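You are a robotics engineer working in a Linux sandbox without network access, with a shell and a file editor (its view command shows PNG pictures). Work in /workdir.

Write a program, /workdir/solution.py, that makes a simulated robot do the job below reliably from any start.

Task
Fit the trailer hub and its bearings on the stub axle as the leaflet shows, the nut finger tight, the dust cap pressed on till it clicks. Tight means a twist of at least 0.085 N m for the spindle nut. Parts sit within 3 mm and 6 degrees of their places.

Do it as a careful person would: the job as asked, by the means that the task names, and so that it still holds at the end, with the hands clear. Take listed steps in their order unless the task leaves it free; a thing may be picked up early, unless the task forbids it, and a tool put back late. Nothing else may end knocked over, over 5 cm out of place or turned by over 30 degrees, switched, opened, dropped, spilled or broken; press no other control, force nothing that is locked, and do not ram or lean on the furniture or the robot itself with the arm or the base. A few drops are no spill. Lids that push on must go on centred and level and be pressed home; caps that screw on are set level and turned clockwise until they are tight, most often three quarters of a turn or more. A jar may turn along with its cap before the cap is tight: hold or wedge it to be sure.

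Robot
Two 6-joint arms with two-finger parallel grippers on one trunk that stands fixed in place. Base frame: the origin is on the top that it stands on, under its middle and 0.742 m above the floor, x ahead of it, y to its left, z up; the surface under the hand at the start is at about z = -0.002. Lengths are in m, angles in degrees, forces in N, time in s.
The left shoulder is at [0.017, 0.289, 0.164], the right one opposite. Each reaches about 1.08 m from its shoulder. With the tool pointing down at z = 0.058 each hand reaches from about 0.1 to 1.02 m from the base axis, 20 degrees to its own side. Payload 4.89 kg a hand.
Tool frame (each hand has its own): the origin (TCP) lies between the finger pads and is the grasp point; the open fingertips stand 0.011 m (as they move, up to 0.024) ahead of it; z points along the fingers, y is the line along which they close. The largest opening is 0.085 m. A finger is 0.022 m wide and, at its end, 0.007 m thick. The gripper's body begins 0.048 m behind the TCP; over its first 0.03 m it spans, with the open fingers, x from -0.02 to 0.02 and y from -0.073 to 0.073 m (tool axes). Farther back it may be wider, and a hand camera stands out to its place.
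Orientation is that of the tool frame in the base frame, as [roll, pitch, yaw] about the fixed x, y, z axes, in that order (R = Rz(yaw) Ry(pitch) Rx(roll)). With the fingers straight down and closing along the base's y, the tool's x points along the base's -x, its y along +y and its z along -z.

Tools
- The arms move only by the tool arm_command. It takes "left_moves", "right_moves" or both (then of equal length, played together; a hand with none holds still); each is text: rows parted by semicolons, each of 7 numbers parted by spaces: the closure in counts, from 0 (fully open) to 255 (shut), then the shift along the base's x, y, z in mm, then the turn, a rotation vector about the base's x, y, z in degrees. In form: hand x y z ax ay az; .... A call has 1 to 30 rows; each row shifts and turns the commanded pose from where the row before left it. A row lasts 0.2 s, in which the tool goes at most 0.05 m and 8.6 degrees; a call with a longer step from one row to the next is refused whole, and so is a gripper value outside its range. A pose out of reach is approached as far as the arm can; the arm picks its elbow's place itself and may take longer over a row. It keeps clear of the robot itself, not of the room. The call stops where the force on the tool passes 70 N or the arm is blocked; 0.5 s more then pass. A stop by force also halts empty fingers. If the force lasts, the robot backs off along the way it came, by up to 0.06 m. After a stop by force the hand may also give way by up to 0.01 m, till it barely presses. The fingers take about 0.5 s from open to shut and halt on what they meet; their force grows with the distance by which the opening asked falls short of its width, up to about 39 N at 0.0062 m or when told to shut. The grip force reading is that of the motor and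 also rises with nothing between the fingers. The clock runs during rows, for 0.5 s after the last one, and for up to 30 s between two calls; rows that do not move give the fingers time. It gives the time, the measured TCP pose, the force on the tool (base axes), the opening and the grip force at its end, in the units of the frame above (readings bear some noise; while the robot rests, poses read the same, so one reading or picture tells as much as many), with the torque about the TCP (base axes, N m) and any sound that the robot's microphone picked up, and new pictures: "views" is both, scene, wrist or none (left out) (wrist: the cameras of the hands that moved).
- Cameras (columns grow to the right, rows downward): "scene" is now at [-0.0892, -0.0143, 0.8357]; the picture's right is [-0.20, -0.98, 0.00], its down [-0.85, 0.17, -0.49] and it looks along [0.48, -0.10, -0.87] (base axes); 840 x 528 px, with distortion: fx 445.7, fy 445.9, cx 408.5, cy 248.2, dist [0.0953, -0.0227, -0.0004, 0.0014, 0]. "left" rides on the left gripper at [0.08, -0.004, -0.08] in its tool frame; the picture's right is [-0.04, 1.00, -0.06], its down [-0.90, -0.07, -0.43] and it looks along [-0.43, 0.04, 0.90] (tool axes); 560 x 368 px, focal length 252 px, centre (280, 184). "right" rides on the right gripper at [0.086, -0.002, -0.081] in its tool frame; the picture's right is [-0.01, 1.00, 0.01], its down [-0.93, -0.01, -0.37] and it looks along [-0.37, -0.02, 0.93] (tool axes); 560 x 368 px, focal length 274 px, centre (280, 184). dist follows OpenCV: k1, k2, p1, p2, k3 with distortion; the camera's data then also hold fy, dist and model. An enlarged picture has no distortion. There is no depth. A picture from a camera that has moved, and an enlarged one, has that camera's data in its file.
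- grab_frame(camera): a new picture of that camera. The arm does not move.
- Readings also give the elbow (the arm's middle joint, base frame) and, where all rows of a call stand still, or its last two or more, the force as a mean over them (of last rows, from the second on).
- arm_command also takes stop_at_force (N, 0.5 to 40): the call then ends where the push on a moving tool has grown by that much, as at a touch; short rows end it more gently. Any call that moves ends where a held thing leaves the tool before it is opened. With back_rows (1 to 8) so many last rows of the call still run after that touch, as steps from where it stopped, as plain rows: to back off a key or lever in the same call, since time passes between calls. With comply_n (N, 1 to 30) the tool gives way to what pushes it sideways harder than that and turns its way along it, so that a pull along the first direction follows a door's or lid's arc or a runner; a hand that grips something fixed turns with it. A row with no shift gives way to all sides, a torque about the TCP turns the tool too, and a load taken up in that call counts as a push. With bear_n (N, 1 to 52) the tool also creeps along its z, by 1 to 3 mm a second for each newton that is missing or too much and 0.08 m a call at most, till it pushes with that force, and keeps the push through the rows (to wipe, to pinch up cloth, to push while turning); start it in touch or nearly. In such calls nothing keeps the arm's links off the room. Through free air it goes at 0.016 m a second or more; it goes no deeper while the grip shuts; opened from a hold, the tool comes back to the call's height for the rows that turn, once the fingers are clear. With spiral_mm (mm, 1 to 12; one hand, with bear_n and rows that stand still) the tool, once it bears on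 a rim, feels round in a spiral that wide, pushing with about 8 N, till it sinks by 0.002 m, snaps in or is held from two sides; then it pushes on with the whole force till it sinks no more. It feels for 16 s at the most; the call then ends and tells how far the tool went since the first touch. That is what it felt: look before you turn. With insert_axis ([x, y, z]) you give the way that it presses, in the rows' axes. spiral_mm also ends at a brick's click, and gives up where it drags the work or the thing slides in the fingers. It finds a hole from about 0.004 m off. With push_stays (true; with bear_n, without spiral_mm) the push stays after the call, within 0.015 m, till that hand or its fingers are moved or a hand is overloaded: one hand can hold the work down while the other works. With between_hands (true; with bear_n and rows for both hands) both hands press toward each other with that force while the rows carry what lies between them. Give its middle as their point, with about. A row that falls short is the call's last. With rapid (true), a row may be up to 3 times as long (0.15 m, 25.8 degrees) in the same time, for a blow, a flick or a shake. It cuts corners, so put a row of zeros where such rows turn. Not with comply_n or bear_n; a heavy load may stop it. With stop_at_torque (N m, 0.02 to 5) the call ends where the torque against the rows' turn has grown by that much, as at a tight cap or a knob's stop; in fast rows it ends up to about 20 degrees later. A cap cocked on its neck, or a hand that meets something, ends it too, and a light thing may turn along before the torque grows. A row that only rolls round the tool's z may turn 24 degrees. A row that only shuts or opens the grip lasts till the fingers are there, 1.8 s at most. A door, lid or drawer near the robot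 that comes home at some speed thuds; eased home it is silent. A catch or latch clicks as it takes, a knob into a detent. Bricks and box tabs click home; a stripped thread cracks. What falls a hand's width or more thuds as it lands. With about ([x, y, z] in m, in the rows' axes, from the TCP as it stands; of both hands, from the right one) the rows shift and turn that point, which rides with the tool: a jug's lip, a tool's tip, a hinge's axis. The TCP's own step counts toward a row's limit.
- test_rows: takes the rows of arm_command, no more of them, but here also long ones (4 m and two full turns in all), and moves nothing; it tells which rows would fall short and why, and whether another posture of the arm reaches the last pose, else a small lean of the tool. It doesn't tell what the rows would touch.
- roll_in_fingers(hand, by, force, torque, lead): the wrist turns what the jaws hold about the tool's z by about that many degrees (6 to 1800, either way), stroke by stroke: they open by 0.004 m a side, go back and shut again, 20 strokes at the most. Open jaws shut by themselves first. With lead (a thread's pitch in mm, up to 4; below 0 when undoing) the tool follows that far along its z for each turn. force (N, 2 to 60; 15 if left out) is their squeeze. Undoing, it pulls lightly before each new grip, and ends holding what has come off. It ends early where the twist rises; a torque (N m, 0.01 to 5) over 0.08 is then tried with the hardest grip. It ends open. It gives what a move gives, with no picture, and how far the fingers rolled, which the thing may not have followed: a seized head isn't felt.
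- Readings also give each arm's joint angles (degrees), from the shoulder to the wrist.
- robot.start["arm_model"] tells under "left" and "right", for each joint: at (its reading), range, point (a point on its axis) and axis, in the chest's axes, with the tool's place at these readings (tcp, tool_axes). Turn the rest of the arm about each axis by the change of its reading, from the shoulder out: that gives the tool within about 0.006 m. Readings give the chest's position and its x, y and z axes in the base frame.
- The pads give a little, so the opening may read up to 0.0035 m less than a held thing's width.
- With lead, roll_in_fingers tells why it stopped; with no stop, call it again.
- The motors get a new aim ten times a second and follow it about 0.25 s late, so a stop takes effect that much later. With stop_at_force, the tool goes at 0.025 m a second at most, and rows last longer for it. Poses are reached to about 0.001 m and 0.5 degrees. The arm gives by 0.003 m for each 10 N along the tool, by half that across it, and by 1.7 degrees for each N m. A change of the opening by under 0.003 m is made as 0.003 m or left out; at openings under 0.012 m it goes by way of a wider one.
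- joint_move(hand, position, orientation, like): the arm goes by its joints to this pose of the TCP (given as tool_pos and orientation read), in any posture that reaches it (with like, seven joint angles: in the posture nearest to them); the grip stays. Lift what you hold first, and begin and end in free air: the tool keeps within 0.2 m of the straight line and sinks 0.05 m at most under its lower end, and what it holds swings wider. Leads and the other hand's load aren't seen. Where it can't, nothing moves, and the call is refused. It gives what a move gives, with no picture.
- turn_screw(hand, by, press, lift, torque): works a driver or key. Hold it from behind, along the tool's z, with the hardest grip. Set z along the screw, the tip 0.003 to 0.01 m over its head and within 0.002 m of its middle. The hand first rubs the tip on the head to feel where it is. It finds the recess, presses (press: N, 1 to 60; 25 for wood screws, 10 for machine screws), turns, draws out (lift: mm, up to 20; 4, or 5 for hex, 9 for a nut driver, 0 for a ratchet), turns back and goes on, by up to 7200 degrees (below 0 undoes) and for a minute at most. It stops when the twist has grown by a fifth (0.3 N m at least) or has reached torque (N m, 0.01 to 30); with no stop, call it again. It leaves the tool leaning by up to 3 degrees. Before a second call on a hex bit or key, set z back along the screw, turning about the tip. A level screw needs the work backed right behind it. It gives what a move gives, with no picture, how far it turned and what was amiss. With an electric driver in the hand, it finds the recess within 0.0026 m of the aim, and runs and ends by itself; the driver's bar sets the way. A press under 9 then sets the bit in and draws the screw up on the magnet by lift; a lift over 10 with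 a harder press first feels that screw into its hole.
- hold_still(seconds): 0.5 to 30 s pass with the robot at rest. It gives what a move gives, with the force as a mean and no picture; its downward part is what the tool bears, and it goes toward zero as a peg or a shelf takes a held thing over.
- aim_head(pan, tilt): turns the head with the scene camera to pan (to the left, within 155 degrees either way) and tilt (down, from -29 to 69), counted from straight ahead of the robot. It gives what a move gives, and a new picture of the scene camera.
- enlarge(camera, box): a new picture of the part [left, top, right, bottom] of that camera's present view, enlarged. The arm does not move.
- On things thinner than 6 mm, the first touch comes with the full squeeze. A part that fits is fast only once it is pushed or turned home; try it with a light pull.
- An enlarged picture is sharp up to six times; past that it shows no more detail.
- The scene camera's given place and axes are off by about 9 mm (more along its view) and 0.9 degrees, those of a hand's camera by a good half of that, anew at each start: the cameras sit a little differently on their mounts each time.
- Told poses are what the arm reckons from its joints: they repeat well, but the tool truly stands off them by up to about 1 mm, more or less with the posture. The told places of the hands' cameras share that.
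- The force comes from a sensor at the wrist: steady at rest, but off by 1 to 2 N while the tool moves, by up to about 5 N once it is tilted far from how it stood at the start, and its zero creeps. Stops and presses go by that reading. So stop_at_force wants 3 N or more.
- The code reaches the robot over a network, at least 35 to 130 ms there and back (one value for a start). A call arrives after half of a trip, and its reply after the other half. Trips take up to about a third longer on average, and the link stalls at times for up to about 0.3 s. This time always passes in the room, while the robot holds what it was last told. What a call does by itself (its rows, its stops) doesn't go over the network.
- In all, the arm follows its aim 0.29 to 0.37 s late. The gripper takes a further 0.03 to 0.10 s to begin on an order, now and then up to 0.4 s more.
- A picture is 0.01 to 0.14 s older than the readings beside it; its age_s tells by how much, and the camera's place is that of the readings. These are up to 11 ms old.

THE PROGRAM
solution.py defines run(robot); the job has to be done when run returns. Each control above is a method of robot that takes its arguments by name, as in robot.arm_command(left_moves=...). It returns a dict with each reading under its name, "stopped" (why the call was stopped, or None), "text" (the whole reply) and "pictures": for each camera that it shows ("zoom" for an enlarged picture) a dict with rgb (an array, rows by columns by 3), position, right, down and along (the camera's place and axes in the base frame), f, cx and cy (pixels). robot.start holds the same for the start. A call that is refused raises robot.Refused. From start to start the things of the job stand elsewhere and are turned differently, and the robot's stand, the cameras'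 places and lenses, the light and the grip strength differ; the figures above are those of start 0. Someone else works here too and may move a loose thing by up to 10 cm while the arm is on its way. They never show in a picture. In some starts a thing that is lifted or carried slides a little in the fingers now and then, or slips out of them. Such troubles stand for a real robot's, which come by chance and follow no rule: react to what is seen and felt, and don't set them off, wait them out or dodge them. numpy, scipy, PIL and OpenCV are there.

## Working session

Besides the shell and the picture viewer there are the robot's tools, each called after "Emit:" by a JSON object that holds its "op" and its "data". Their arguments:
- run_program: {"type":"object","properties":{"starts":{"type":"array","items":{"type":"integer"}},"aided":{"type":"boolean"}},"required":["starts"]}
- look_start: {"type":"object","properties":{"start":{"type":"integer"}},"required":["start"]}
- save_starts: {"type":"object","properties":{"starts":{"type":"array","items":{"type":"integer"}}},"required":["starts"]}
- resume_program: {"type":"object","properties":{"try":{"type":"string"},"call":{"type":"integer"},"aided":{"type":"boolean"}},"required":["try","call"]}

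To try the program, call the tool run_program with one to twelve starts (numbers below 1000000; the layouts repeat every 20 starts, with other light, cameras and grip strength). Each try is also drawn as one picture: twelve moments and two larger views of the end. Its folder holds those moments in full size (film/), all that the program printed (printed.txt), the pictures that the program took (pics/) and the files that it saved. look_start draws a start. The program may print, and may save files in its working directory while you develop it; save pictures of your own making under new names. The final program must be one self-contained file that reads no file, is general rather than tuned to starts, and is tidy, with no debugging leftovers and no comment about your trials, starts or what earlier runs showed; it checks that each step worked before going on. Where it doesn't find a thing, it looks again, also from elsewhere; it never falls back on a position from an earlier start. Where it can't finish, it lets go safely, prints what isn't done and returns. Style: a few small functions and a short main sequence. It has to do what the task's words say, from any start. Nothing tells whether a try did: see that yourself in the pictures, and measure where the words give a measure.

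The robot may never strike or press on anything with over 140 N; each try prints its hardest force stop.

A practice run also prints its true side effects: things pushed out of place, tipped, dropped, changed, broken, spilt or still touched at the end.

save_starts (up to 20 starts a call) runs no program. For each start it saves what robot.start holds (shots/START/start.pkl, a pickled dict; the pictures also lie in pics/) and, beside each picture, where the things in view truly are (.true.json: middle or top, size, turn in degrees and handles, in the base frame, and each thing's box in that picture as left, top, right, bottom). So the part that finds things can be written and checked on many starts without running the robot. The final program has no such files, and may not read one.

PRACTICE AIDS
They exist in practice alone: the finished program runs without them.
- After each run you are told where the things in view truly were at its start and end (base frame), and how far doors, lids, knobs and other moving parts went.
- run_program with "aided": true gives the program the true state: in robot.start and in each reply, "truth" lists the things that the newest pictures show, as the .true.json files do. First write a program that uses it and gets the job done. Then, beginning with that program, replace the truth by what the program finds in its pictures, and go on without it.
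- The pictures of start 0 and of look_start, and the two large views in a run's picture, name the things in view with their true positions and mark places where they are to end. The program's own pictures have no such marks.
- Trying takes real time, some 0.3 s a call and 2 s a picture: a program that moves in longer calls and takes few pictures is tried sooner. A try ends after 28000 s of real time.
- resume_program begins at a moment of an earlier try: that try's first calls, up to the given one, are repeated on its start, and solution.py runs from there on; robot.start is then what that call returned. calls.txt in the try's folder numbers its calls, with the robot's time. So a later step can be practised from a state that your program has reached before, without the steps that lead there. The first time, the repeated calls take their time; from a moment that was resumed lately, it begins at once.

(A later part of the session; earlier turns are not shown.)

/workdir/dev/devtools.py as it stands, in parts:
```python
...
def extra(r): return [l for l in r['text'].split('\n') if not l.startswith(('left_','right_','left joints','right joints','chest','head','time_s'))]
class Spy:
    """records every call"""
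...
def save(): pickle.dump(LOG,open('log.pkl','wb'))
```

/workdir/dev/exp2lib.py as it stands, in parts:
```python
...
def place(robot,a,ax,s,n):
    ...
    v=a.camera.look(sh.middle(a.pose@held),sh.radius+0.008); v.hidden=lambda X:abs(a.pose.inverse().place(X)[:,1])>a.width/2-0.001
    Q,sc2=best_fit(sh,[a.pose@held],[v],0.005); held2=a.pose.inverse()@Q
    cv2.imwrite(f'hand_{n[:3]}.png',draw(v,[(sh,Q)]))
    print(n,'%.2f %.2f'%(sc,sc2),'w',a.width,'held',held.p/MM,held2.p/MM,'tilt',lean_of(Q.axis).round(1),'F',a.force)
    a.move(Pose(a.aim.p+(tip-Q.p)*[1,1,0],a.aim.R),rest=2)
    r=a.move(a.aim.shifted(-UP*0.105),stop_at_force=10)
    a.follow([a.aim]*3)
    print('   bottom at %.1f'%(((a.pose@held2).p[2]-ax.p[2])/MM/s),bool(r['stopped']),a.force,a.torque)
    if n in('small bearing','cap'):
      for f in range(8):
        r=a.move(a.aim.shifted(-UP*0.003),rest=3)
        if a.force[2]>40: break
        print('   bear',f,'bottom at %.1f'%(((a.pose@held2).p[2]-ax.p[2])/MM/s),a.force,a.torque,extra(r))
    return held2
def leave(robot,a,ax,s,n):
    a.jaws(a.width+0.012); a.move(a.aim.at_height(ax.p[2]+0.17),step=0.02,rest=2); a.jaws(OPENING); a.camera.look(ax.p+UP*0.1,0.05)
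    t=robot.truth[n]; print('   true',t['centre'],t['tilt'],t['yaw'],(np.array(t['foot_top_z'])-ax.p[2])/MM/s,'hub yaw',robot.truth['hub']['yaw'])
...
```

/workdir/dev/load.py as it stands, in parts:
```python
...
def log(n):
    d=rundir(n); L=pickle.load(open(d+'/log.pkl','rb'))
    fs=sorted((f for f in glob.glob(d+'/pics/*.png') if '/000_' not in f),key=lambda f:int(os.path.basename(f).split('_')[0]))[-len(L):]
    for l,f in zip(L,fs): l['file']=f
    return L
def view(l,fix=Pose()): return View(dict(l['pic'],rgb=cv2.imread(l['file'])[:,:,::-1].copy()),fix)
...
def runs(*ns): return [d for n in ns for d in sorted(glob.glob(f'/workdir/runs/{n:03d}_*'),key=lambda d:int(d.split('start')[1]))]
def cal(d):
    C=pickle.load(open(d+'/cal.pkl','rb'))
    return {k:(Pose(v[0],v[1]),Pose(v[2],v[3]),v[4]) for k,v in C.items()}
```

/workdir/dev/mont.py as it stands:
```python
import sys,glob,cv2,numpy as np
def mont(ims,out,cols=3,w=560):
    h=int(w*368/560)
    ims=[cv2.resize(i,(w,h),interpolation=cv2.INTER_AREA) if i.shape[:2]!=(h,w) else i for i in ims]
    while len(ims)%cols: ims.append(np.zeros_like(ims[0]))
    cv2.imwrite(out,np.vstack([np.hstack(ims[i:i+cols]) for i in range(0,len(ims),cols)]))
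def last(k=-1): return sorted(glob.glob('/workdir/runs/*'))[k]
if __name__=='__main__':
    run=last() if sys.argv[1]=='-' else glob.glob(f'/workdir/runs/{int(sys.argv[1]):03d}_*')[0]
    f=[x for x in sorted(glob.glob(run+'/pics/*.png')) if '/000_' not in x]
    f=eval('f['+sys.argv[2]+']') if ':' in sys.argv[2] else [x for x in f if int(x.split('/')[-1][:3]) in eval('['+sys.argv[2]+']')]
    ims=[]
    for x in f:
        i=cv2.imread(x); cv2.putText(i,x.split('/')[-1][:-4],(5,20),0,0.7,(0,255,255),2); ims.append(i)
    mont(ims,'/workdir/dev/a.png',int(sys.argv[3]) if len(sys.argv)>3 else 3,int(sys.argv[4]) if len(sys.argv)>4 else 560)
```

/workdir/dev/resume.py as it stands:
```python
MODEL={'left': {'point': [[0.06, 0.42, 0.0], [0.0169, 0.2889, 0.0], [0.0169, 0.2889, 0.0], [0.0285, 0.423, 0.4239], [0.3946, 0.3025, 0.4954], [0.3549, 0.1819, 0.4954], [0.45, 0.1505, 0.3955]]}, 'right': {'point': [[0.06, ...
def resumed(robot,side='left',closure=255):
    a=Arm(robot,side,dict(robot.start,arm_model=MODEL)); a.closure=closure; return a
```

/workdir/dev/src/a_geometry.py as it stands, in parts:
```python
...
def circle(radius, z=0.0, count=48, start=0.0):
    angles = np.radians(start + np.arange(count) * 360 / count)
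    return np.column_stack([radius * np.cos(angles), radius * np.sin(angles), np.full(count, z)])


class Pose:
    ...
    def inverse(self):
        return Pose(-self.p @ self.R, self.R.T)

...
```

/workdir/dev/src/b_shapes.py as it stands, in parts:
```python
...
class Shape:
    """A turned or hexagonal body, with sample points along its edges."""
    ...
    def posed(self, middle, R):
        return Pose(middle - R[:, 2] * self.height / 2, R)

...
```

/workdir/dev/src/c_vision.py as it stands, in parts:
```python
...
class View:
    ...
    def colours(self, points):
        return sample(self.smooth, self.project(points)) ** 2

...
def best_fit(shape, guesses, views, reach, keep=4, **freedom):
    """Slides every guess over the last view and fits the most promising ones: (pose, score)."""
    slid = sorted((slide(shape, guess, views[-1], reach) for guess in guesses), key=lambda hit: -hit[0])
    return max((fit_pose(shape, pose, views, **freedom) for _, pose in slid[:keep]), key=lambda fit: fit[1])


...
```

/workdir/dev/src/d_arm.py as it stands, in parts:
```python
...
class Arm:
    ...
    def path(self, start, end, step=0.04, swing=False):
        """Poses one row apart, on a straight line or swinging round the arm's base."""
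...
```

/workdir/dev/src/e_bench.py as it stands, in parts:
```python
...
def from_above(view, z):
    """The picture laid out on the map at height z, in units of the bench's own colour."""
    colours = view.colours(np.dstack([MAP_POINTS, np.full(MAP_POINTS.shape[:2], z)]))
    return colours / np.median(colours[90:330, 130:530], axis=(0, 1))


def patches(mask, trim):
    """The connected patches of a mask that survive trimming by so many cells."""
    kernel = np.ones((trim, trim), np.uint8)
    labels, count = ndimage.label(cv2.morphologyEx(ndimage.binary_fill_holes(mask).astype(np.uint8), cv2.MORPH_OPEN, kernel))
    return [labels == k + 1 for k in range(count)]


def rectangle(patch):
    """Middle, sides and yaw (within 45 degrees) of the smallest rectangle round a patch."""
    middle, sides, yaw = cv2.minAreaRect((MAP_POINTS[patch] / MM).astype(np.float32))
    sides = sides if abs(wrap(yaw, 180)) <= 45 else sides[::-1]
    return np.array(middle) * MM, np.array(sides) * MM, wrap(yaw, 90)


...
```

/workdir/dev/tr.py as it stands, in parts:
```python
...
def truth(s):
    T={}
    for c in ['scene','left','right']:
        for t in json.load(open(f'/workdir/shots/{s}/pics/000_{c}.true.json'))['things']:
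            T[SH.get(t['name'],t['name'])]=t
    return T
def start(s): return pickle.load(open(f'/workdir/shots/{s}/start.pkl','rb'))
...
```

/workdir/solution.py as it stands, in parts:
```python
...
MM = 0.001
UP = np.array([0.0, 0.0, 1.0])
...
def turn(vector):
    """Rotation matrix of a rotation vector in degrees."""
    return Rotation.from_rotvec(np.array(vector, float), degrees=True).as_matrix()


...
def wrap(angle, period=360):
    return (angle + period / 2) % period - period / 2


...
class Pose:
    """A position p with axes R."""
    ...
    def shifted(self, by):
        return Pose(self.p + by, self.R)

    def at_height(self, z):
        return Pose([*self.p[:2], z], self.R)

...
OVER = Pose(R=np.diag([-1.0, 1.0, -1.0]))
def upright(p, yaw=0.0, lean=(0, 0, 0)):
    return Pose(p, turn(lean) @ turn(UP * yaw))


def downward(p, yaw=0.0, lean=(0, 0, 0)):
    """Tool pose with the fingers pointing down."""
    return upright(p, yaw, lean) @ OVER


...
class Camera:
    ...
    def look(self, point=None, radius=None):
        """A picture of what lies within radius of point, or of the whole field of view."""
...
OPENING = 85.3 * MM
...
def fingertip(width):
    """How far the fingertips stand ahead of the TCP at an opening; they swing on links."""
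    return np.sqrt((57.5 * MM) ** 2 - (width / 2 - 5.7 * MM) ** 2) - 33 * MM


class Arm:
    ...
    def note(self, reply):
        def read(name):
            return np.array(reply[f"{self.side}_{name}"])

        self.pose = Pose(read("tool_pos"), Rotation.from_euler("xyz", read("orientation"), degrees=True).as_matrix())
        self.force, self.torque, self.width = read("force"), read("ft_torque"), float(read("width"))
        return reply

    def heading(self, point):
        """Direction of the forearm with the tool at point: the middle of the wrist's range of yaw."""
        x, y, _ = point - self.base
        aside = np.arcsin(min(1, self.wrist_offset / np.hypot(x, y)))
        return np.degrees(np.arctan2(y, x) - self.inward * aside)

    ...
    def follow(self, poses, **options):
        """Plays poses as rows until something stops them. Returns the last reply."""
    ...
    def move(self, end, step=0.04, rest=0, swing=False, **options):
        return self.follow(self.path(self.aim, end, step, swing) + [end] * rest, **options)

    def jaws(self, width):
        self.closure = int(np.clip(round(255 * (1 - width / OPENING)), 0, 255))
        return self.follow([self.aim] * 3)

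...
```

```bash
cd /workdir/dev; tail -2 ../runs/018_start0/calls.txt; cat > main_r1.py <<'E'
def run(robot):
    robot=Spy(robot); a=resumed(robot,closure=255); n='nut'
    print([l for l in robot.start['text'].split('\n') if 'allow' in l])
    for k in range(6):
        r=a.note(robot.roll_in_fingers(hand='left',by=720,force=15,torque=0.12,lead=1.5))
        print(r['time_s'],a.pose.p,a.pose.yaw,a.force,a.torque,a.width,r['stopped'],extra(r))
        a.camera.look(np.array([.339,.035,.12]),0.03); print(robot.truth[n])
        if r['stopped']: break
E
cat src/*.py devtools.py resume.py exp2lib.py main_r1.py > ../solution.py
```

```text
147 208.8 s arm_command
148 210.0 s arm_command
```

Emit:
{"op": "resume_program", "data": {"try": "018_start0", "call": 148, "aided": true}}

```text
start 0: the program ran to its end; ended at 380 s after 7 calls; force stops 0; side effects: none; picture: runs/019_start0/film.png
truly, at the start (base frame, m): large taper bearing middle [0.484, 0.091, 0.006], turned 43.0 degrees; trailer hub middle [0.371, 0.231, 0.026], turned 8.0 degrees; small taper bearing middle [0.494, 0.001, 0.006], turned 172.0 degrees; thrust washer middle [0.281, -0.139, 0.018], turned -96.0 degrees; nut retainer middle [0.208, -0.33, 0.006], turned 77.0 degrees; spindle nut middle [0.508, -0.245, 0.004], turned -145.0 degrees; dust cap middle [0.515, 0.174, 0.021], turned 87.0 degrees; leaflet middle [0.677, -0.012, 0.137], turned -96.0 degrees
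truly, at the end (base frame, m): trailer hub middle [0.339, 0.036, 0.072], turned -5.0 degrees; small taper bearing middle [0.339, 0.036, 0.097], turned 164.0 degrees; thrust washer middle [0.338, 0.036, 0.107], turned -79.0 degrees; nut retainer middle [0.208, -0.33, 0.006], turned 77.0 degrees; spindle nut middle [0.339, 0.036, 0.116], turned -64.0 degrees; dust cap middle [0.515, 0.174, 0.021], turned 87.0 degrees; leaflet middle [0.677, -0.012, 0.137], turned -96.0 degrees
["left joints allow a turn about the tool's z of: [170.0, -170.0]"]
259.5 [0.3389 0.036  0.1438] 40.11098482551841 [ 0.5 -0.5  0.1] [0.1  0.07 0.01] 0.041 None ['fingers rolled: 720.0', 'strokes: 6']
{'name': 'spindle nut', 'centre': [0.339, 0.036, 0.122], 'size': [0.027, 0.031, 0.013], 'yaw': -130.0, 'tilt': 0, 'foot_top_z': [0.116, 0.129]}
309.6 [0.3388 0.0361 0.141 ] 13.628845692005136 [ 0.7 -0.1 -0.2] [0.02 0.1  0.02] 0.041 None ['fingers rolled: 720.0', 'strokes: 6']
{'name': 'spindle nut', 'centre': [0.339, 0.036, 0.119], 'size': [0.027, 0.031, 0.013], 'yaw': -130.0, 'tilt': 0, 'foot_top_z': [0.113, 0.126]}
379.6 [0.3394 0.0355 0.1381] -14.377759835191542 [ 0.9 -0.6  0. ] [0.09 0.14 0.01] 0.041 the twist at the wrist rose to the torque asked for ['fingers rolled: 636.0', 'strokes: 7', 'stopped: the twist at the wrist rose to the torque asked for']
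{'name': 'spindle nut', 'centre': [0.339, 0.036, 0.116], 'size': [0.027, 0.031, 0.013], 'yaw': -64.0, 'tilt': 0, 'foot_top_z': [0.11, 0.123]}
```

```bash
cd /workdir/dev; tail -2 ../runs/019_start0/calls.txt; cat > main_r1.py <<'E'
def run(robot):
    robot=Spy(robot); a=resumed(robot,closure=132); n='nut'
    y=(a.aim@OVER).yaw; h=a.heading(a.aim.p); y=h+90+wrap(-64+90-h-90,60)
    a.move(downward(a.aim.p,y),rest=2); a.jaws(0); print(a.width,a.force,a.torque)
    for k in range(40):
        r=a.follow([a.aim@Pose(R=turn(UP*5))]*3); print(k,'%.1f'%(a.pose@OVER).yaw,a.torque[2],a.width,extra(r) or '',end=' | ')
        if extra(r): break
    a.camera.look(np.array([.339,.035,.12]),0.03); print(robot.truth[n])
E
cat src/*.py devtools.py resume.py exp2lib.py main_r1.py > ../solution.py
```

```text
154 379.6 s roll_in_fingers
155 379.6 s enlarge
```

Emit:
{"op": "resume_program", "data": {"try": "019_start0", "call": 154, "aided": true}}

```text
start 0: the program ran to its end; ended at 434 s after 44 calls; force stops 0; side effects: hub nut is still touched; picture: runs/020_start0/film.png
truly, at the start (base frame, m): large taper bearing middle [0.484, 0.091, 0.006], turned 43.0 degrees; trailer hub middle [0.371, 0.231, 0.026], turned 8.0 degrees; small taper bearing middle [0.494, 0.001, 0.006], turned 172.0 degrees; thrust washer middle [0.281, -0.139, 0.018], turned -96.0 degrees; nut retainer middle [0.208, -0.33, 0.006], turned 77.0 degrees; spindle nut middle [0.508, -0.245, 0.004], turned -145.0 degrees; dust cap middle [0.515, 0.174, 0.021], turned 87.0 degrees; leaflet middle [0.677, -0.012, 0.137], turned -96.0 degrees
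truly, at the end (base frame, m): trailer hub middle [0.339, 0.036, 0.072], turned -5.0 degrees; small taper bearing middle [0.339, 0.036, 0.097], turned 164.0 degrees; thrust washer middle [0.338, 0.036, 0.107], turned -79.0 degrees; nut retainer middle [0.208, -0.33, 0.006], turned 77.0 degrees; spindle nut middle [0.339, 0.036, 0.116], turned -64.0 degrees; dust cap middle [0.515, 0.174, 0.021], turned 87.0 degrees; leaflet middle [0.677, -0.012, 0.137], turned -96.0 degrees
0.0266 [0.  0.3 0.4] [0.04 0.06 0.12]
0 22.7 1.04 0.0277  | 1 17.5 0.89 0.0288  | 2 12.5 0.83 0.0295  | 3 7.1 0.73 0.0302  | 4 1.9 0.63 0.031  | 5 -3.1 0.52 0.031  | 6 -8.3 0.39 0.031  | 7 -13.7 0.28 0.0302  | 8 -18.8 0.17 0.0299  | 9 -24.0 0.06 0.0292  | 10 -29.0 -0.03 0.0266  | 11 -33.9 0.07 0.0266  | 12 -37.0 1.06 0.0277  | 13 -42.4 0.93 0.0288  | 14 -47.6 0.82 0.0295  | 15 -52.8 0.72 0.0302  | 16 -58.0 0.65 0.031  | 17 -63.2 0.54 0.0313  | 18 -68.5 0.41 0.031  | 19 -73.5 0.29 0.0302  | 20 -78.9 0.18 0.0299  | 21 -84.1 0.06 0.0292  | 22 -89.2 0.0 0.0266  | 23 -93.8 0.06 0.0266  | 24 -97.1 1.07 0.0277  | 25 -102.3 0.92 0.0288  | 26 -107.8 0.82 0.0295  | 27 -112.6 0.76 0.0302  | 28 -118.0 0.66 0.031  | 29 -123.2 0.52 0.031  | 30 -128.4 0.46 0.031  | 31 -133.7 0.34 0.0302  | 32 -138.7 0.2 0.0299  | 33 -143.9 0.04 0.0292  | 34 -148.8 0.02 0.0266  | 35 -154.1 0.08 0.0266  | 36 -157.2 1.05 0.0277  | 37 -162.5 0.9 0.0288  | 38 -167.6 0.83 0.0295  | 39 -172.9 0.73 0.0302  | {'name': 'spindle nut', 'centre': [0.339, 0.036, 0.116], 'size': [0.027, 0.031, 0.013], 'yaw': -64.0, 'tilt': 0, 'foot_top_z': [0.11, 0.123]}
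```

```bash
cd /workdir/dev; sed -i "s/if n in('small bearing','cap')/if n in('small bearing','cap','retainer')/; s/if a.force\[2\]>40: break/if a.force[2]>(55 if n=='cap' else 12): break/" exp2lib.py; cat > main_r1.py <<'E'
def run(robot):
    robot=Spy(robot); a=resumed(robot,closure=132)
    a.camera.fix=Pose([0.001,0.0026,0.0011],turn([-0.4526,0.1633,-0.0395])); ax=upright([0.3391,0.0354,-0.002],-5.7); s=1
    a.move(a.aim.at_height(0.3)); a.camera.look()
    for n in ('retainer','cap'): place(robot,a,ax,s,n); leave(robot,a,ax,s,n)
    save()
E
cat src/*.py devtools.py resume.py exp2lib.py main_r1.py > ../solution.py
```

```text
(no output)
```

Emit:
{"op": "resume_program", "data": {"try": "019_start0", "call": 154, "aided": true}}

```text
start 0: the program ran to its end; ended at 454 s after 55 calls; force stops 0; side effects: none; picture: runs/021_start0/film.png
truly, at the start (base frame, m): large taper bearing middle [0.484, 0.091, 0.006], turned 43.0 degrees; trailer hub middle [0.371, 0.231, 0.026], turned 8.0 degrees; small taper bearing middle [0.494, 0.001, 0.006], turned 172.0 degrees; thrust washer middle [0.281, -0.139, 0.018], turned -96.0 degrees; nut retainer middle [0.208, -0.33, 0.006], turned 77.0 degrees; spindle nut middle [0.508, -0.245, 0.004], turned -145.0 degrees; dust cap middle [0.515, 0.174, 0.021], turned 87.0 degrees; leaflet middle [0.677, -0.012, 0.137], turned -96.0 degrees
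truly, at the end (base frame, m): trailer hub middle [0.339, 0.036, 0.072], turned -5.0 degrees; small taper bearing middle [0.339, 0.036, 0.097], turned 164.0 degrees; thrust washer middle [0.338, 0.036, 0.107], turned -79.0 degrees; spindle nut middle [0.339, 0.036, 0.116], turned -64.0 degrees; dust cap middle [0.339, 0.036, 0.116], turned 63.0 degrees; leaflet middle [0.677, -0.012, 0.137], turned -96.0 degrees
retainer 0.74 0.57 w 0.0356 held [-0.1659  0.1444 25.7623] [-0.4544 -0.3175 25.3668] tilt [ 0.1 -0.2  0. ] F [ 0.7 -0.3 -0.6]
   bottom at 115.9 True [ 0.8 -0.2  0. ] [0.03 0.12 0.01]
   bear 0 bottom at 115.9 [1.2 0.3 6.7] [0.02 0.12 0.01] []
   true [0.339, 0.036, 0.122] 0 108.0 [116. 132.] hub yaw -5.0
cap 0.84 0.77 w 0.0511 held [-0.5579 -0.6434 36.9249] [-0.9411 -0.1904 42.0953] tilt [-0.3 -0.4  0. ] F [ 0.7 -0.3 -0.1]
   bottom at 95.2 True [ 0.4 -3.8  0.2] [0.06 0.12 0.02]
   bear 0 bottom at 95.2 [-1.7 -2.9  7.8] [0.12 0.11 0.03] []
   bear 1 bottom at 95.2 [-3.1 -1.5 15.5] [0.18 0.2  0.04] []
   bear 2 bottom at 95.1 [-5.1  0.  23.2] [0.17 0.2  0.02] []
   bear 3 bottom at 94.7 [-6.3  1.5 29.5] [0.08 0.24 0.  ] []
   bear 4 bottom at 94.6 [-5.   2.1 35.1] [ 0.02  0.26 -0.02] []
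   bear 5 bottom at 89.3 [-3.1  0.4 30.4] [0.12 0.17 0.  ] []
   bear 6 bottom at 86.4 [-2.3  0.1 30.5] [0.06 0.17 0.01] []
   bear 7 bottom at 83.3 [-2.3  0.3 30. ] [0.08 0.25 0.  ] []
   true [0.339, 0.036, 0.116] 0 63.0 [ 94. 141.] hub yaw -5.0
```

```bash
cd /workdir/runs/021_start0 && grep -A42 '# cap' trace.txt | cut -c1-330 | sed -n '9,30p' | sed 's/the force on the tool changed by as much as was asked; the commanded pose now lies on the row.s line, as far along as the tool got/FS/g'; grep -i -c click trace.txt; cd /workdir; python3 dev/mont.py 21 -6: 3 460
```

```text
34 422.9 arm_command l n1 g67 [1.0, -0.6, -26.4, 0.0, 0.0, 0.0]  -> [0.5155, 0.1737, 0.0746] [-179.8, -0.4, 165.9] [0.6, 0.1, 0.1] [-0.01, 0.09, 0.02] 0.0634  
35 425.2 arm_command l n2 g67 [0.0, 0.0, -40.0, 0.0, 0.0, 0.0] {'stop_at_force': 6} -> [0.5158, 0.1743, 0.0352] [-179.8, -0.3, 165.9] [0.9, -0.4, 0.3] [0.06, 0.13, 0.01] 0.0634  
36 426.6 arm_command l n3 g255 [0.0, 0.0, 0.0, 0.0, 0.0, 0.0]  -> [0.5158, 0.1743, 0.0352] [-179.8, -0.3, 165.9] [0.7, -0.6, -0.2] [0.1, 0.1, 0.01] 0.0511  
37 428.2 arm_command l n5 g255 [0.0, 0.0, 195.4, 0.0, 0.0, 0.0]  -> [0.5154, 0.1744, 0.2306] [-179.8, -0.4, 165.9] [0.6, -0.7, -1.4] [0.12, 0.08, 0.01] 0.0511  
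38 430.1 arm_command l n6 g255 [-176.9, -138.0, 0.0, 0.0, 0.0, -24.3]  -> [0.3387, 0.0363, 0.2309] [-179.7, 0.0, 141.6] [0.9, -0.4, -0.4] [0.06, 0.13, 0.01] 0.0511  
39 431.7 arm_command l n5 g255 [0.0, 0.0, -52.1, 0.0, 0.0, 0.0]  -> [0.3388, 0.0362, 0.1785] [-179.7, 0.0, 141.6] [0.7, -0.3, -0.1] [0.05, 0.09, 0.02] 0.0511  
40  enlarge  {'camera': 'left', 'box': [169, 173, 395, 321]} ->   
41 433.0 arm_command l n3 g255 [-0.2, 0.1, 0.0, 0.0, 0.0, 0.0]  -> [0.3388, 0.0362, 0.1785] [-179.7, 0.0, 141.6] [0.8, -0.6, 0.0] [0.1, 0.1, 0.02] 0.0511  
42 435.8 arm_command l n3 g255 [0.0, 0.0, -105.0, 0.0, 0.0, 0.0] {'stop_at_force': 10} -> [0.3389, 0.0354, 0.1353] [-179.7, -0.1, 141.6] [1.2, -0.8, 0.8] [0.1, 0.11, 0.02] 0.0511 stopped in row 2 (left hand): the force on the tool changed by as much as was asked; the commanded pose now lies on the row's line, as far along as the
43 437.1 arm_command l n3 g255 [0.0, 0.0, 0.0, 0.0, 0.0, 0.0]  -> [0.3389, 0.0355, 0.1353] [-179.6, 0.0, 141.6] [0.4, -3.8, 0.2] [0.06, 0.12, 0.02] 0.0511  
44 438.5 arm_command l n4 g255 [0.0, 0.0, -3.0, 0.0, 0.0, 0.0]  -> [0.3389, 0.0354, 0.1353] [-179.7, 0.0, 141.6] [-1.7, -2.9, 7.8] [0.12, 0.11, 0.03] 0.0511  
45 439.9 arm_command l n4 g255 [0.0, 0.0, -3.0, 0.0, 0.0, 0.0]  -> [0.3389, 0.0355, 0.1353] [-179.7, 0.0, 141.6] [-3.1, -1.5, 15.5] [0.18, 0.2, 0.04] 0.0511  
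46 441.4 arm_command l n4 g255 [0.0, 0.0, -3.0, 0.0, 0.0, 0.0]  -> [0.3389, 0.0355, 0.1352] [-179.7, 0.0, 141.6] [-5.1, 0.0, 23.2] [0.17, 0.2, 0.02] 0.0511  
47 442.8 arm_command l n4 g255 [0.0, 0.0, -3.0, 0.0, 0.0, 0.0]  -> [0.339, 0.0355, 0.1348] [-179.5, 0.3, 141.6] [-6.3, 1.5, 29.5] [0.08, 0.24, 0.0] 0.0511  
48 444.2 arm_command l n4 g255 [0.0, 0.0, -3.0, 0.0, 0.0, 0.0]  -> [0.3391, 0.0356, 0.1347] [-179.4, 0.4, 141.6] [-5.0, 2.1, 35.1] [0.02, 0.26, -0.02] 0.0511  
49 445.7 arm_command l n4 g255 [0.0, 0.0, -3.0, 0.0, 0.0, 0.0]  -> [0.3394, 0.0351, 0.1294] [-179.6, 0.4, 141.6] [-3.1, 0.4, 30.4] [0.12, 0.17, 0.0] 0.0511  
50 447.1 arm_command l n4 g255 [0.0, 0.0, -3.0, 0.0, 0.0, 0.0]  -> [0.3396, 0.0349, 0.1265] [-179.6, 0.4, 141.6] [-2.3, 0.1, 30.5] [0.06, 0.17, 0.01] 0.0511  
51 448.5 arm_command l n4 g255 [0.0, 0.0, -3.0, 0.0, 0.0, 0.0]  -> [0.3399, 0.0349, 0.1234] [-179.6, 0.4, 141.6] [-2.3, 0.3, 30.0] [0.08, 0.25, 0.0] 0.0511  
52 450.4 arm_command l n3 g66 [0.0, 0.0, 0.0, 0.0, 0.0, 0.0]  -> [0.3398, 0.035, 0.1234] [-179.6, 0.5, 141.6] [1.2, 0.1, 0.0] [-0.02, 0.18, 0.02] 0.0637  
53 452.0 arm_command l n5 g66 [0.0, 0.0, 56.7, 0.0, 0.0, 0.0]  -> [0.3385, 0.0363, 0.1681] [-179.8, -0.2, 141.6] [0.3, -0.7, -0.4] [0.11, 0.04, 0.01] 0.0637  
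54 453.4 arm_command l n3 g0 [0.0, 0.0, 0.0, 0.0, 0.0, 0.0]  -> [0.3385, 0.0363, 0.1681] [-179.8, -0.2, 141.1] [0.4, -0.4, -0.5] [0.06, 0.05, 0.01] 0.0853  
55  enlarge  {'camera': 'left', 'box': [164, 118, 390, 267]} ->   
0
```

View /workdir/dev/a.png

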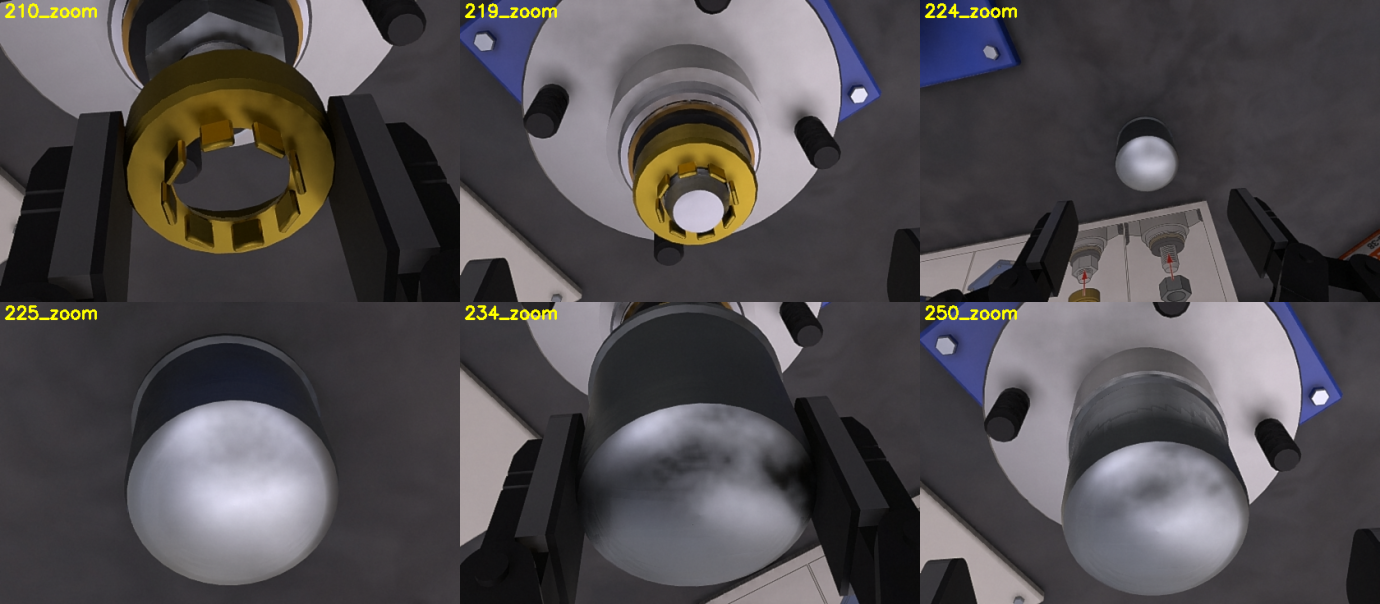

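```bash
cd /workdir/dev; cat > main_r1.py <<'E'
def run(robot):
    robot=Spy(robot); a=resumed(robot,closure=255); ax=upright([0.3391,0.0354,-0.002],-5.7)
    def st(t): print(t,'%.1f'%((a.pose.p[2]-fingertip(a.width))/MM+2),a.force,a.torque,a.width,extra(r))
    a.jaws(0.07); a.move(a.aim.at_height(0.19),rest=2); a.camera.look(np.array([.339,.035,.1]),0.05); print(robot.truth['cap'])
    a.jaws(0); r=a.move(a.aim.shifted(-UP*0.05),stop_at_force=5); st('touch')
    for k in range(7):
        r=a.move(a.aim.shifted(-UP*0.003),rest=2); st('push')
    print(r.keys())
    a.move(a.aim.at_height(0.19),rest=2); a.jaws(OPENING); a.camera.look(np.array([.339,.035,.1]),0.05); print(robot.truth['cap'])
E
cat src/*.py devtools.py resume.py exp2lib.py main_r1.py > ../solution.py
```

```text
(no output)
```

Emit:
{"op": "resume_program", "data": {"try": "021_start0", "call": 197, "aided": true}}

```text
start 0: the program ran to its end; ended at 456 s after 16 calls; force stops 0; side effects: none; picture: runs/022_start0/film.png
truly, at the start (base frame, m): large taper bearing middle [0.484, 0.091, 0.006], turned 43.0 degrees; trailer hub middle [0.371, 0.231, 0.026], turned 8.0 degrees; small taper bearing middle [0.494, 0.001, 0.006], turned 172.0 degrees; thrust washer middle [0.281, -0.139, 0.018], turned -96.0 degrees; nut retainer middle [0.208, -0.33, 0.006], turned 77.0 degrees; spindle nut middle [0.508, -0.245, 0.004], turned -145.0 degrees; dust cap middle [0.515, 0.174, 0.021], turned 87.0 degrees; leaflet middle [0.677, -0.012, 0.137], turned -96.0 degrees
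truly, at the end (base frame, m): trailer hub middle [0.339, 0.036, 0.072], turned -5.0 degrees; dust cap middle [0.339, 0.036, 0.116], turned 63.0 degrees; leaflet middle [0.677, -0.012, 0.137], turned -96.0 degrees
{'name': 'dust cap', 'centre': [0.339, 0.036, 0.116], 'size': [0.053, 0.053, 0.046], 'yaw': 63.0, 'tilt': 0, 'foot_top_z': [0.092, 0.139]}
touch 141.0 [ 1.  -0.5  1. ] [0.04 0.12 0.  ] 0.0 ["stopped in row 2 (left hand): the force on the tool changed by as much as was asked; the commanded pose now lies on the row's line, as far along as the tool got"]
push 140.8 [-0.5  0.8  7.5] [0.09 0.15 0.01] 0.0 []
push 140.7 [-2.1  2.1 14.8] [0.14 0.19 0.01] 0.0 []
push 140.6 [-3.6  3.5 22.9] [0.16 0.25 0.01] 0.0 []
push 140.5 [-5.4  4.8 30.7] [0.21 0.27 0.01] 0.0 []
push 140.5 [-6.2  5.9 35.7] [0.19 0.32 0.02] 0.0 []
push 140.5 [-7.9  7.1 43. ] [0.24 0.32 0.02] 0.0 []
push 140.4 [-9.1  8.3 50.5] [0.29 0.41 0.02] 0.0 []
dict_keys(['stopped', 'text', 'time_s', 'left_tool_pos', 'left_orientation', 'left_force', 'left_mean force', 'left_ft_torque', 'left_width', 'left_grasp_force', 'left_joint angles', 'left_elbow', 'right_tool_pos', 'right_orientation', 'right_force', 'right_mean force', 'right_ft_torque', 'right_width', 'right_grasp_force', 'right_joint angles', 'right_elbow', "left joints allow a turn about the tool's z of", 'chest position', 'chest axes', 'head pan, tilt', 'truth', 'pictures'])
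{'name': 'dust cap', 'centre': [0.339, 0.036, 0.116], 'size': [0.053, 0.053, 0.046], 'yaw': 63.0, 'tilt': 0, 'foot_top_z': [0.092, 0.139]}
```

```bash
cd /workdir/runs; grep '^42 ' 021_start0/trace.txt; ls 021_start0 021_start0/film; grep -il 'sound\|heard\|thud' */trace.txt; grep '^107 ' 014_start0/trace.txt; cat ../shots/0/pics/*scene.true.json | python3 -c "
import json,sys
for t in json.load(sys.stdin): print(t)" 2>&1 | head -12
```

```text
42 435.8 arm_command l n3 g255 [0.0, 0.0, -105.0, 0.0, 0.0, 0.0] {'stop_at_force': 10} -> [0.3389, 0.0354, 0.1353] [-179.7, -0.1, 141.6] [1.2, -0.8, 0.8] [0.1, 0.11, 0.02] 0.0511 stopped in row 2 (left hand): the force on the tool changed by as much as was asked; the commanded pose now lies on the row's line, as far along as the tool got ['heard: snap', "stopped in row 2 (left hand): the force on the tool changed by as much as was asked; the commanded pose now lies on the row's line, as far along as the tool got"]
021_start0:
calls.txt
film
film.png
hand_cap.png
hand_ret.png
log.pkl
pics
printed.txt
solution.py
trace.txt

021_start0/film:
00_310s.png
01_310s.png
02_380s.png
03_380s.png
04_400s.png
05_400s.png
06_422s.png
07_422s.png
08_446s.png
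09_446s.png
10_454s.png
11_454s.png
014_start0/trace.txt
021_start0/trace.txt
107 156.6 arm_command l n5 g255 [0.0, 0.0, 191.0, 0.0, 0.0, 0.0]  -> [0.2811, -0.1397, 0.2318] [-179.8, 0.0, 123.6] [0.8, -0.7, -0.5] [0.11, 0.13, 0.0] 0.0 stopped in row 5 (left hand): the held thing left the tool; the commanded pose is now the measured one ['heard: thud', 'stopped in row 5 (left hand): the held thing left the tool; the commanded pose is now the measured one']
time_s
things
```

```bash
cd /workdir/dev; cat t_cal.py main_collect.py; cat > t_tray.py <<'E'
from load import *
ims=[]
for d in runs(11):
    if not os.path.exists(d+'/cal.pkl'): continue
    L=log(d); C=cal(d); fix,ax,s=C['scene']
    l=[l for l in L if l['tag']=='whole'][0]; v=view(l,fix); T=l['truth']
    m=from_above(v,ax.p[2]+0.008)
    print(d[-8:],'s %.3f'%s,'washer',(ax.inverse().place(T['washer']['centre'])/MM).round(0),T['washer']['tilt'],end=' ')
    for p in patches(m.min(2)>1.7,21):
        c,sd,y=rectangle(p); print('|',(ax.inverse().place([*c,0])[:2]/MM).round(0),(sd/MM).round(0),'%.1f'%(y-ax.yaw),end=' ')
    print()
    ims.append(np.clip(m[::-1,::-1,::-1]*70,0,255).astype(np.uint8))
mont(ims,'a.png',3,500)
E
python3 t_tray.py
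```

```text
from load import *
import load
ims=[]
bf=load.best_fit
def spy(shape,g,views,*a,**k):
    r=bf(shape,g,views,*a,**k); SC.append(round(r[1],2))
    if shape.name=='axle': ims.append(draw(views[0],[(shape,r[0])],'%.2f'%r[1]))
    return r
load.best_fit=spy
ls=load.least_squares
def spy2(*a,**k):
    r=ls(*a,**k); RES.append(r.fun[:-11]*0.2); return r
load.least_squares=spy2
for d in runs(*map(int,sys.argv[1:])):
    if 'short right' in open(d+'/printed.txt').read(): continue
    L=log(d); g=blue_plates(view([l for l in L if l['tag']=='whole'][0]))[0]
    T={}; [T.update(l['truth']) for l in L]
    print(d[-12:],'true s %.3f z %.1f'%(T['hub']['size'][0]/0.124,T['hub']['foot_top_z'][0]*1000))
    C={}
    for side in ('left','right'):
        SC=[];RES=[]; t=time.time()
        fix,ax,s=adjust([view(l) for l in L if l['tag']=='axle' and l['camera']==side],g,1,False); C[side]=(fix,ax,s)
        print('  ',(fix.p/MM).round(1),turn_of(fix.R).round(2),(ax.p/MM).round(1),round(ax.yaw,1),round(s,4),'rms %.2f n %d'%(RES[-1].std(),len(RES[-1])/2),min(SC),'%.1fs'%(time.time()-t))
    SC=[]
    fix,ax,s=C['scene']=adjust([view(l) for l in L if l['tag']=='scene axle'],ax,s,True); print('  ',(fix.p/MM).round(1),turn_of(fix.R).round(2),SC,'rms %.2f'%RES[-1].std())
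    pickle.dump({k:(v[0].p,v[0].R,v[1].p,v[1].R,v[2]) for k,v in C.items()},open(d+'/cal.pkl','wb'))
mont(ims[:5]+ims[10:11],'a.png')
def run(robot):
    robot=Spy(robot)
    arms=[Arm(robot,s,robot.start) for s in ('left','right')]
    for a in arms: a.park()
    robot.aim_head(pan=5,tilt=64)
    head=Camera(robot,'scene')
    robot.tag='whole'; v=head.look()
    ax=blue_plates(v)[0]
    robot.tag='scene axle'; head.look(ax.p+UP*0.05,0.13)
    robot.tag='tile'
    for x in (0.05,0.28,0.53):
        for y in (-0.22,0.07,0.36): head.look(np.array([x,y,0]),0.17)
    todo=[n for n in SH.values() if n in robot.truth]
    for a in arms:
        h=a.heading(ax.p); robot.tag='axle'
        a.move(downward(ax.p+UP*PARK_HEIGHT,h),swing=True)
        for yaw,pitch,x,y,d in [(0,0,0,0,.19),(-90,0,0,0.0,.07),(-30,25,-0.02,0.05,.07),(30,-20,0.03,-0.05,.07),(90,0,0,0,.07),(0,0,0,0,0.06)]:
            P=downward(ax.p+UP*0.135,h+yaw)@Pose(R=turn([0,pitch,0]))@Pose([x,y,-d])
            a.move(P,rest=4); a.camera.look(ax.p+UP*0.02,0.125)
            if norm(a.pose.p-P.p)>0.003: print('short',a.side,yaw); a.aim=a.pose
        for n in list(todo):
            c=np.array(robot.truth[n]['centre']); d=norm((c-a.base)[:2])
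            if a.side=='left' and not (0.32<d<0.78): continue
            for yaw in (0,30,-30,60,-60):
                y=a.heading(c)+yaw
                way=[a.aim.at_height(0.24),downward([*c[:2],0.24],y),downward(c+UP*0.13,y),downward(c+UP*0.06,y+20)]
                if a.can_follow(way): break
            else: continue
            todo.remove(n); robot.tag=n
            a.move(way[0]); a.move(way[1],swing=True)
            r=max(robot.truth[n]['size'])/2
            a.move(way[2],rest=3); a.camera.look(c,r+0.025)
            a.move(way[3],rest=3); a.camera.look(c,r+0.012)
        a.park()
    print('left over',todo)
    save()
_start41 s 0.997 washer [   9. -217.    9.] 0 | [-496.  101.] [ 34. 228.] -0.9 | [-470.  480.] [ 72. 344.] -0.9 | [-317.  704.] [152.  24.] -0.9 | [-251.  469.] [46. 40.] -0.9 | [-244. -605.] [48. 46.] -0.9 | [-65. 290.] [ 84. 100.] -0.9 | [-63. 702.] [60. 20.] -0.9 | [  -1. -240.] [167. 208.] -0.1 | [ 336. -119.] [218. 465.] -4.7 
_start47 s 1.028 washer [ -39. -180.   20.] 0 | [-123. -629.] [140. 124.] 1.0 | [-138.  497.] [140. 150.] 1.0 | [-47. 655.] [160. 106.] 1.0 | [  -1. -239.] [169. 209.] -0.0 | [  3. 189.] [120. 120.] 1.0 | [285. 702.] [366.  24.] 1.0 | [392.  -3.] [356. 590.] 1.0 
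_start54 s 1.025 washer [   1. -208.   12.] 0 | [-270.  500.] [126.  90.] 1.9 | [-203. -597.] [50. 50.] 1.9 | [  -2. -241.] [164. 208.] 1.9 | [165. 719.] [98. 46.] 1.9 | [352. -57.] [196. 468.] 1.9 | [283. 722.] [66. 48.] 1.9 
_start55 s 0.949 washer [  31. -192.   10.] 0 | [-213. -685.] [142. 126.] -5.0 | [-113.  443.] [140. 152.] -5.0 | [-10. 588.] [152.  98.] -5.0 | [  -1. -240.] [171. 210.] -0.0 | [ 58. 243.] [104. 102.] -5.0 | [ 105. -725.] [143.  61.] 0.2 | [379. -25.] [338. 496.] -5.0 | [ 230. -766.] [50. 42.] -5.0 | [ 350. -726.] [74. 60.] -5.0 
_start56 s 0.990 washer [ -10. -174.   15.] 17 | [-409.  718.] [62. 46.] -2.3 | [-265.  714.] [144.  42.] -2.3 | [-249. -604.] [140. 122.] -2.3 | [-201.  531.] [138. 146.] -2.3 | [-49. 678.] [266.  98.] -2.3 | [  -1. -239.] [169. 209.] -0.1 | [198. 704.] [178.  26.] -2.3 | [140. -27.] [116. 114.] -2.3 | [363.  -2.] [220. 500.] -2.3 
_start59 s 0.959 washer [  28. -215.   10.] 0 | [-359.  781.] [164.  72.] 2.0 | [-274.  601.] [130. 118.] 2.0 | [-225. -509.] [114.  88.] 2.0 | [124. 772.] [586. 124.] 2.0 | [  -1. -239.] [168. 208.] 0.0 | [-37. 190.] [70. 92.] 2.0 | [341.  63.] [202. 468.] 2.0 
_start63 s 1.026 washer [ -41. -179.   21.] 0 | [-285.  763.] [264. 102.] -3.8 | [-464. -565.] [40. 20.] -3.8 | [-224. -510.] [60. 54.] -3.8 | [-141.  287.] [112. 116.] -3.8 | [  -1. -239.] [167. 207.] -0.0 | [190. 745.] [418.  74.] -3.8 | [ 345. -134.] [198. 285.] -5.4 | [349.  51.] [96. 70.] -3.8 | [427. 101.] [130.  88.] -3.8 
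```

View /workdir/dev/a.png

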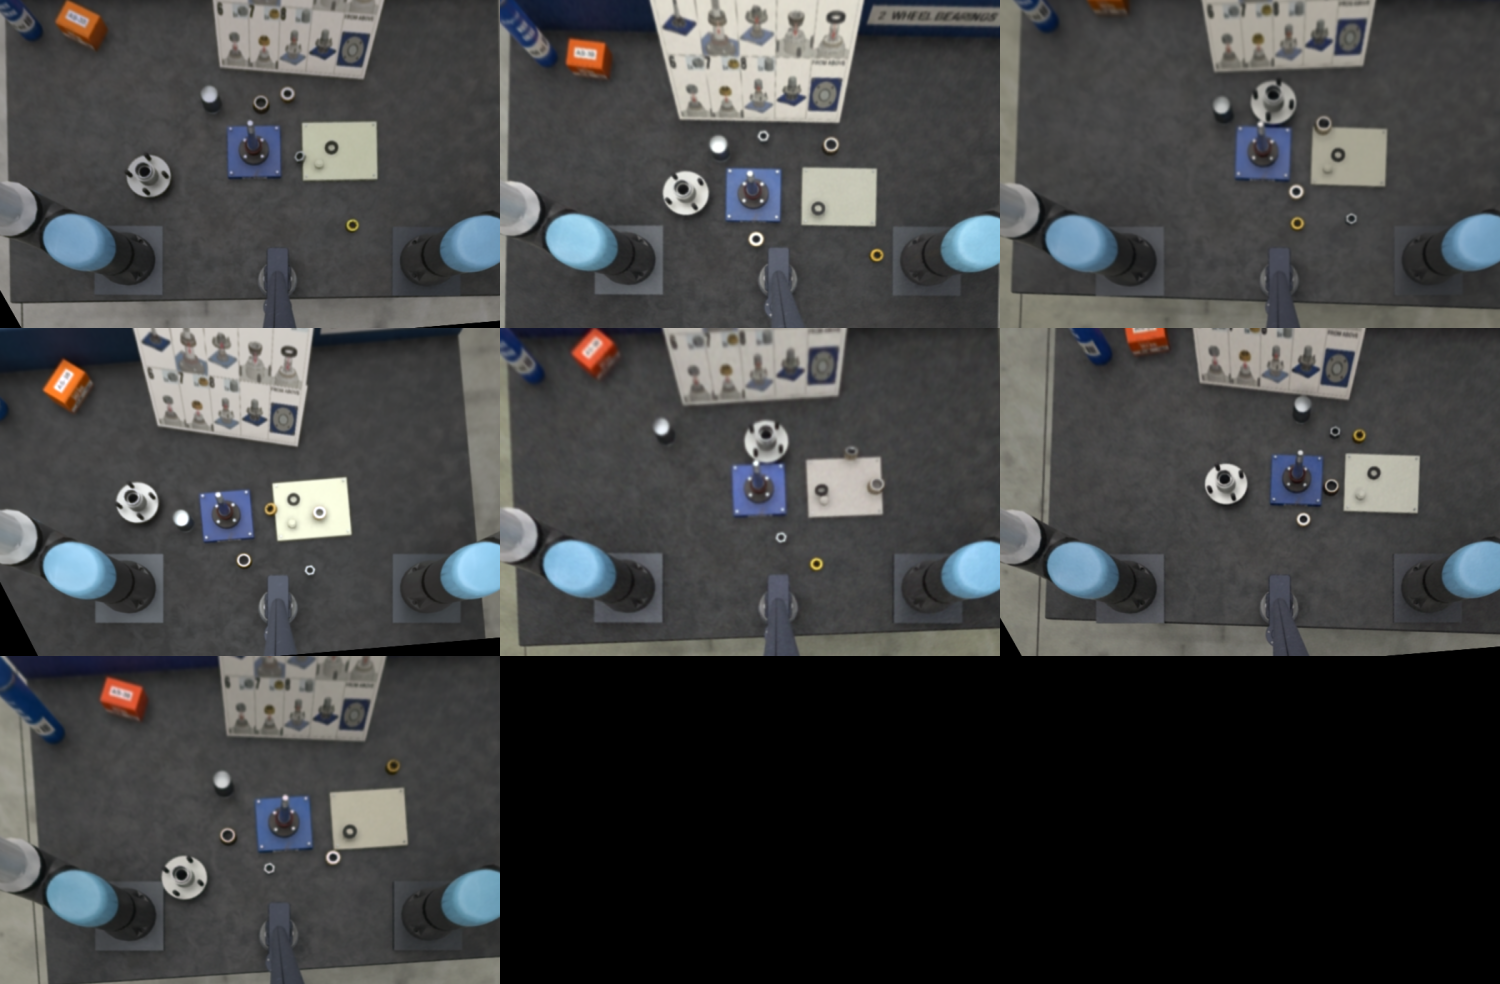

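```bash
cd /workdir/dev; cat t_part.py; cat > t_stud.py <<'E'
from load import *
ims=[]
for d in runs(11)[:4]:
    if not os.path.exists(d+'/cal.pkl'): continue
    L=log(d); C=cal(d)
    for n,z,R in (('hub',43,65),('retainer',16,20)):
      ls=[l for l in L if l['tag']==n]
      if not ls: continue
      fix,ax,s=C[ls[0]['camera']]; V=[view(l,fix) for l in ls]; T=ls[-1]['truth'][n]; sh=Shape(n,s)
      P,sc=best_fit(sh,[sh.posed(np.array(T['centre']),turn(UP*T['yaw']))],V,0.01)
      g=np.moveaxis(np.mgrid[-184:184,-280:280],0,-1)*R/184*MM
      X=upright(P.p,T['yaw']).place(np.dstack([g,np.full(g.shape[:2],z*MM)])*s)
      im=np.dstack([V[0].colours(X).mean(2),V[1].colours(X).mean(2),V[1].colours(X).mean(2)]); im=(np.sqrt(im/255)*255).astype(np.uint8).copy()
      if n=='hub':
        for c in circle(50,0,4,45): cv2.circle(im,(int((280+c[1]*184/R)*16),int((184+c[0]*184/R)*16)),int(4.8*184/R*16),(0,0,255),1,cv2.LINE_AA,4)
      else:
        for r in (11,12): cv2.circle(im,(280*16,184*16),int(r*184/R*16),(0,0,255),1,cv2.LINE_AA,4)
      ims.append(im)
mont(ims[:4],'a.png',2,700)
E
python3 t_stud.py
```

```text
from load import *
ims=[];rows={}
rng=np.random.default_rng(0)
for d in runs(*map(int,sys.argv[1:])):
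    if not os.path.exists(d+'/cal.pkl'): continue
    L=log(d); C=cal(d)
    for n in SH.values():
        ls=[l for l in L if l['tag']==n]
        if not ls or n not in ls[-1]['truth']: continue
        fix,ax,s=C[ls[0]['camera']]; sh=Shape(n,s); V=[view(l,fix) for l in ls]; t=ls[-1]['truth'][n]
        c=np.array(t['centre']); t0=time.time()
        c0=c+rng.normal(size=3)*0.002
        leans=[(0,0,0)]+list(circle(18,0,8))
        G=[sh.posed(c0,upright(c0,y,l).R) for l in leans for y in ((0,15,30,45) if n=='nut' else (0,))]
        p,sc=best_fit(sh,G,V[-1:],0.012)
        p2,sc2=fit_pose(sh,p,V)
        rows.setdefault(n,[]).append(f"{d[-3:]} {((sh.middle(p)-c)/MM).round(1)} t{p.tilt:.1f} {sc:.2f} | {((sh.middle(p2)-sh.middle(p))/MM).round(1)} t{p2.tilt:.1f}/{t['tilt']} {sc2:.2f} {time.time()-t0:.2f}s")
        ims.append(draw(V[-1],[(sh,p)],'%.2f'%sc))
for n,r in rows.items(): print(n); print('\n'.join(r))
mont(ims[-14:-7]+ims[2:4],'a.png')
```

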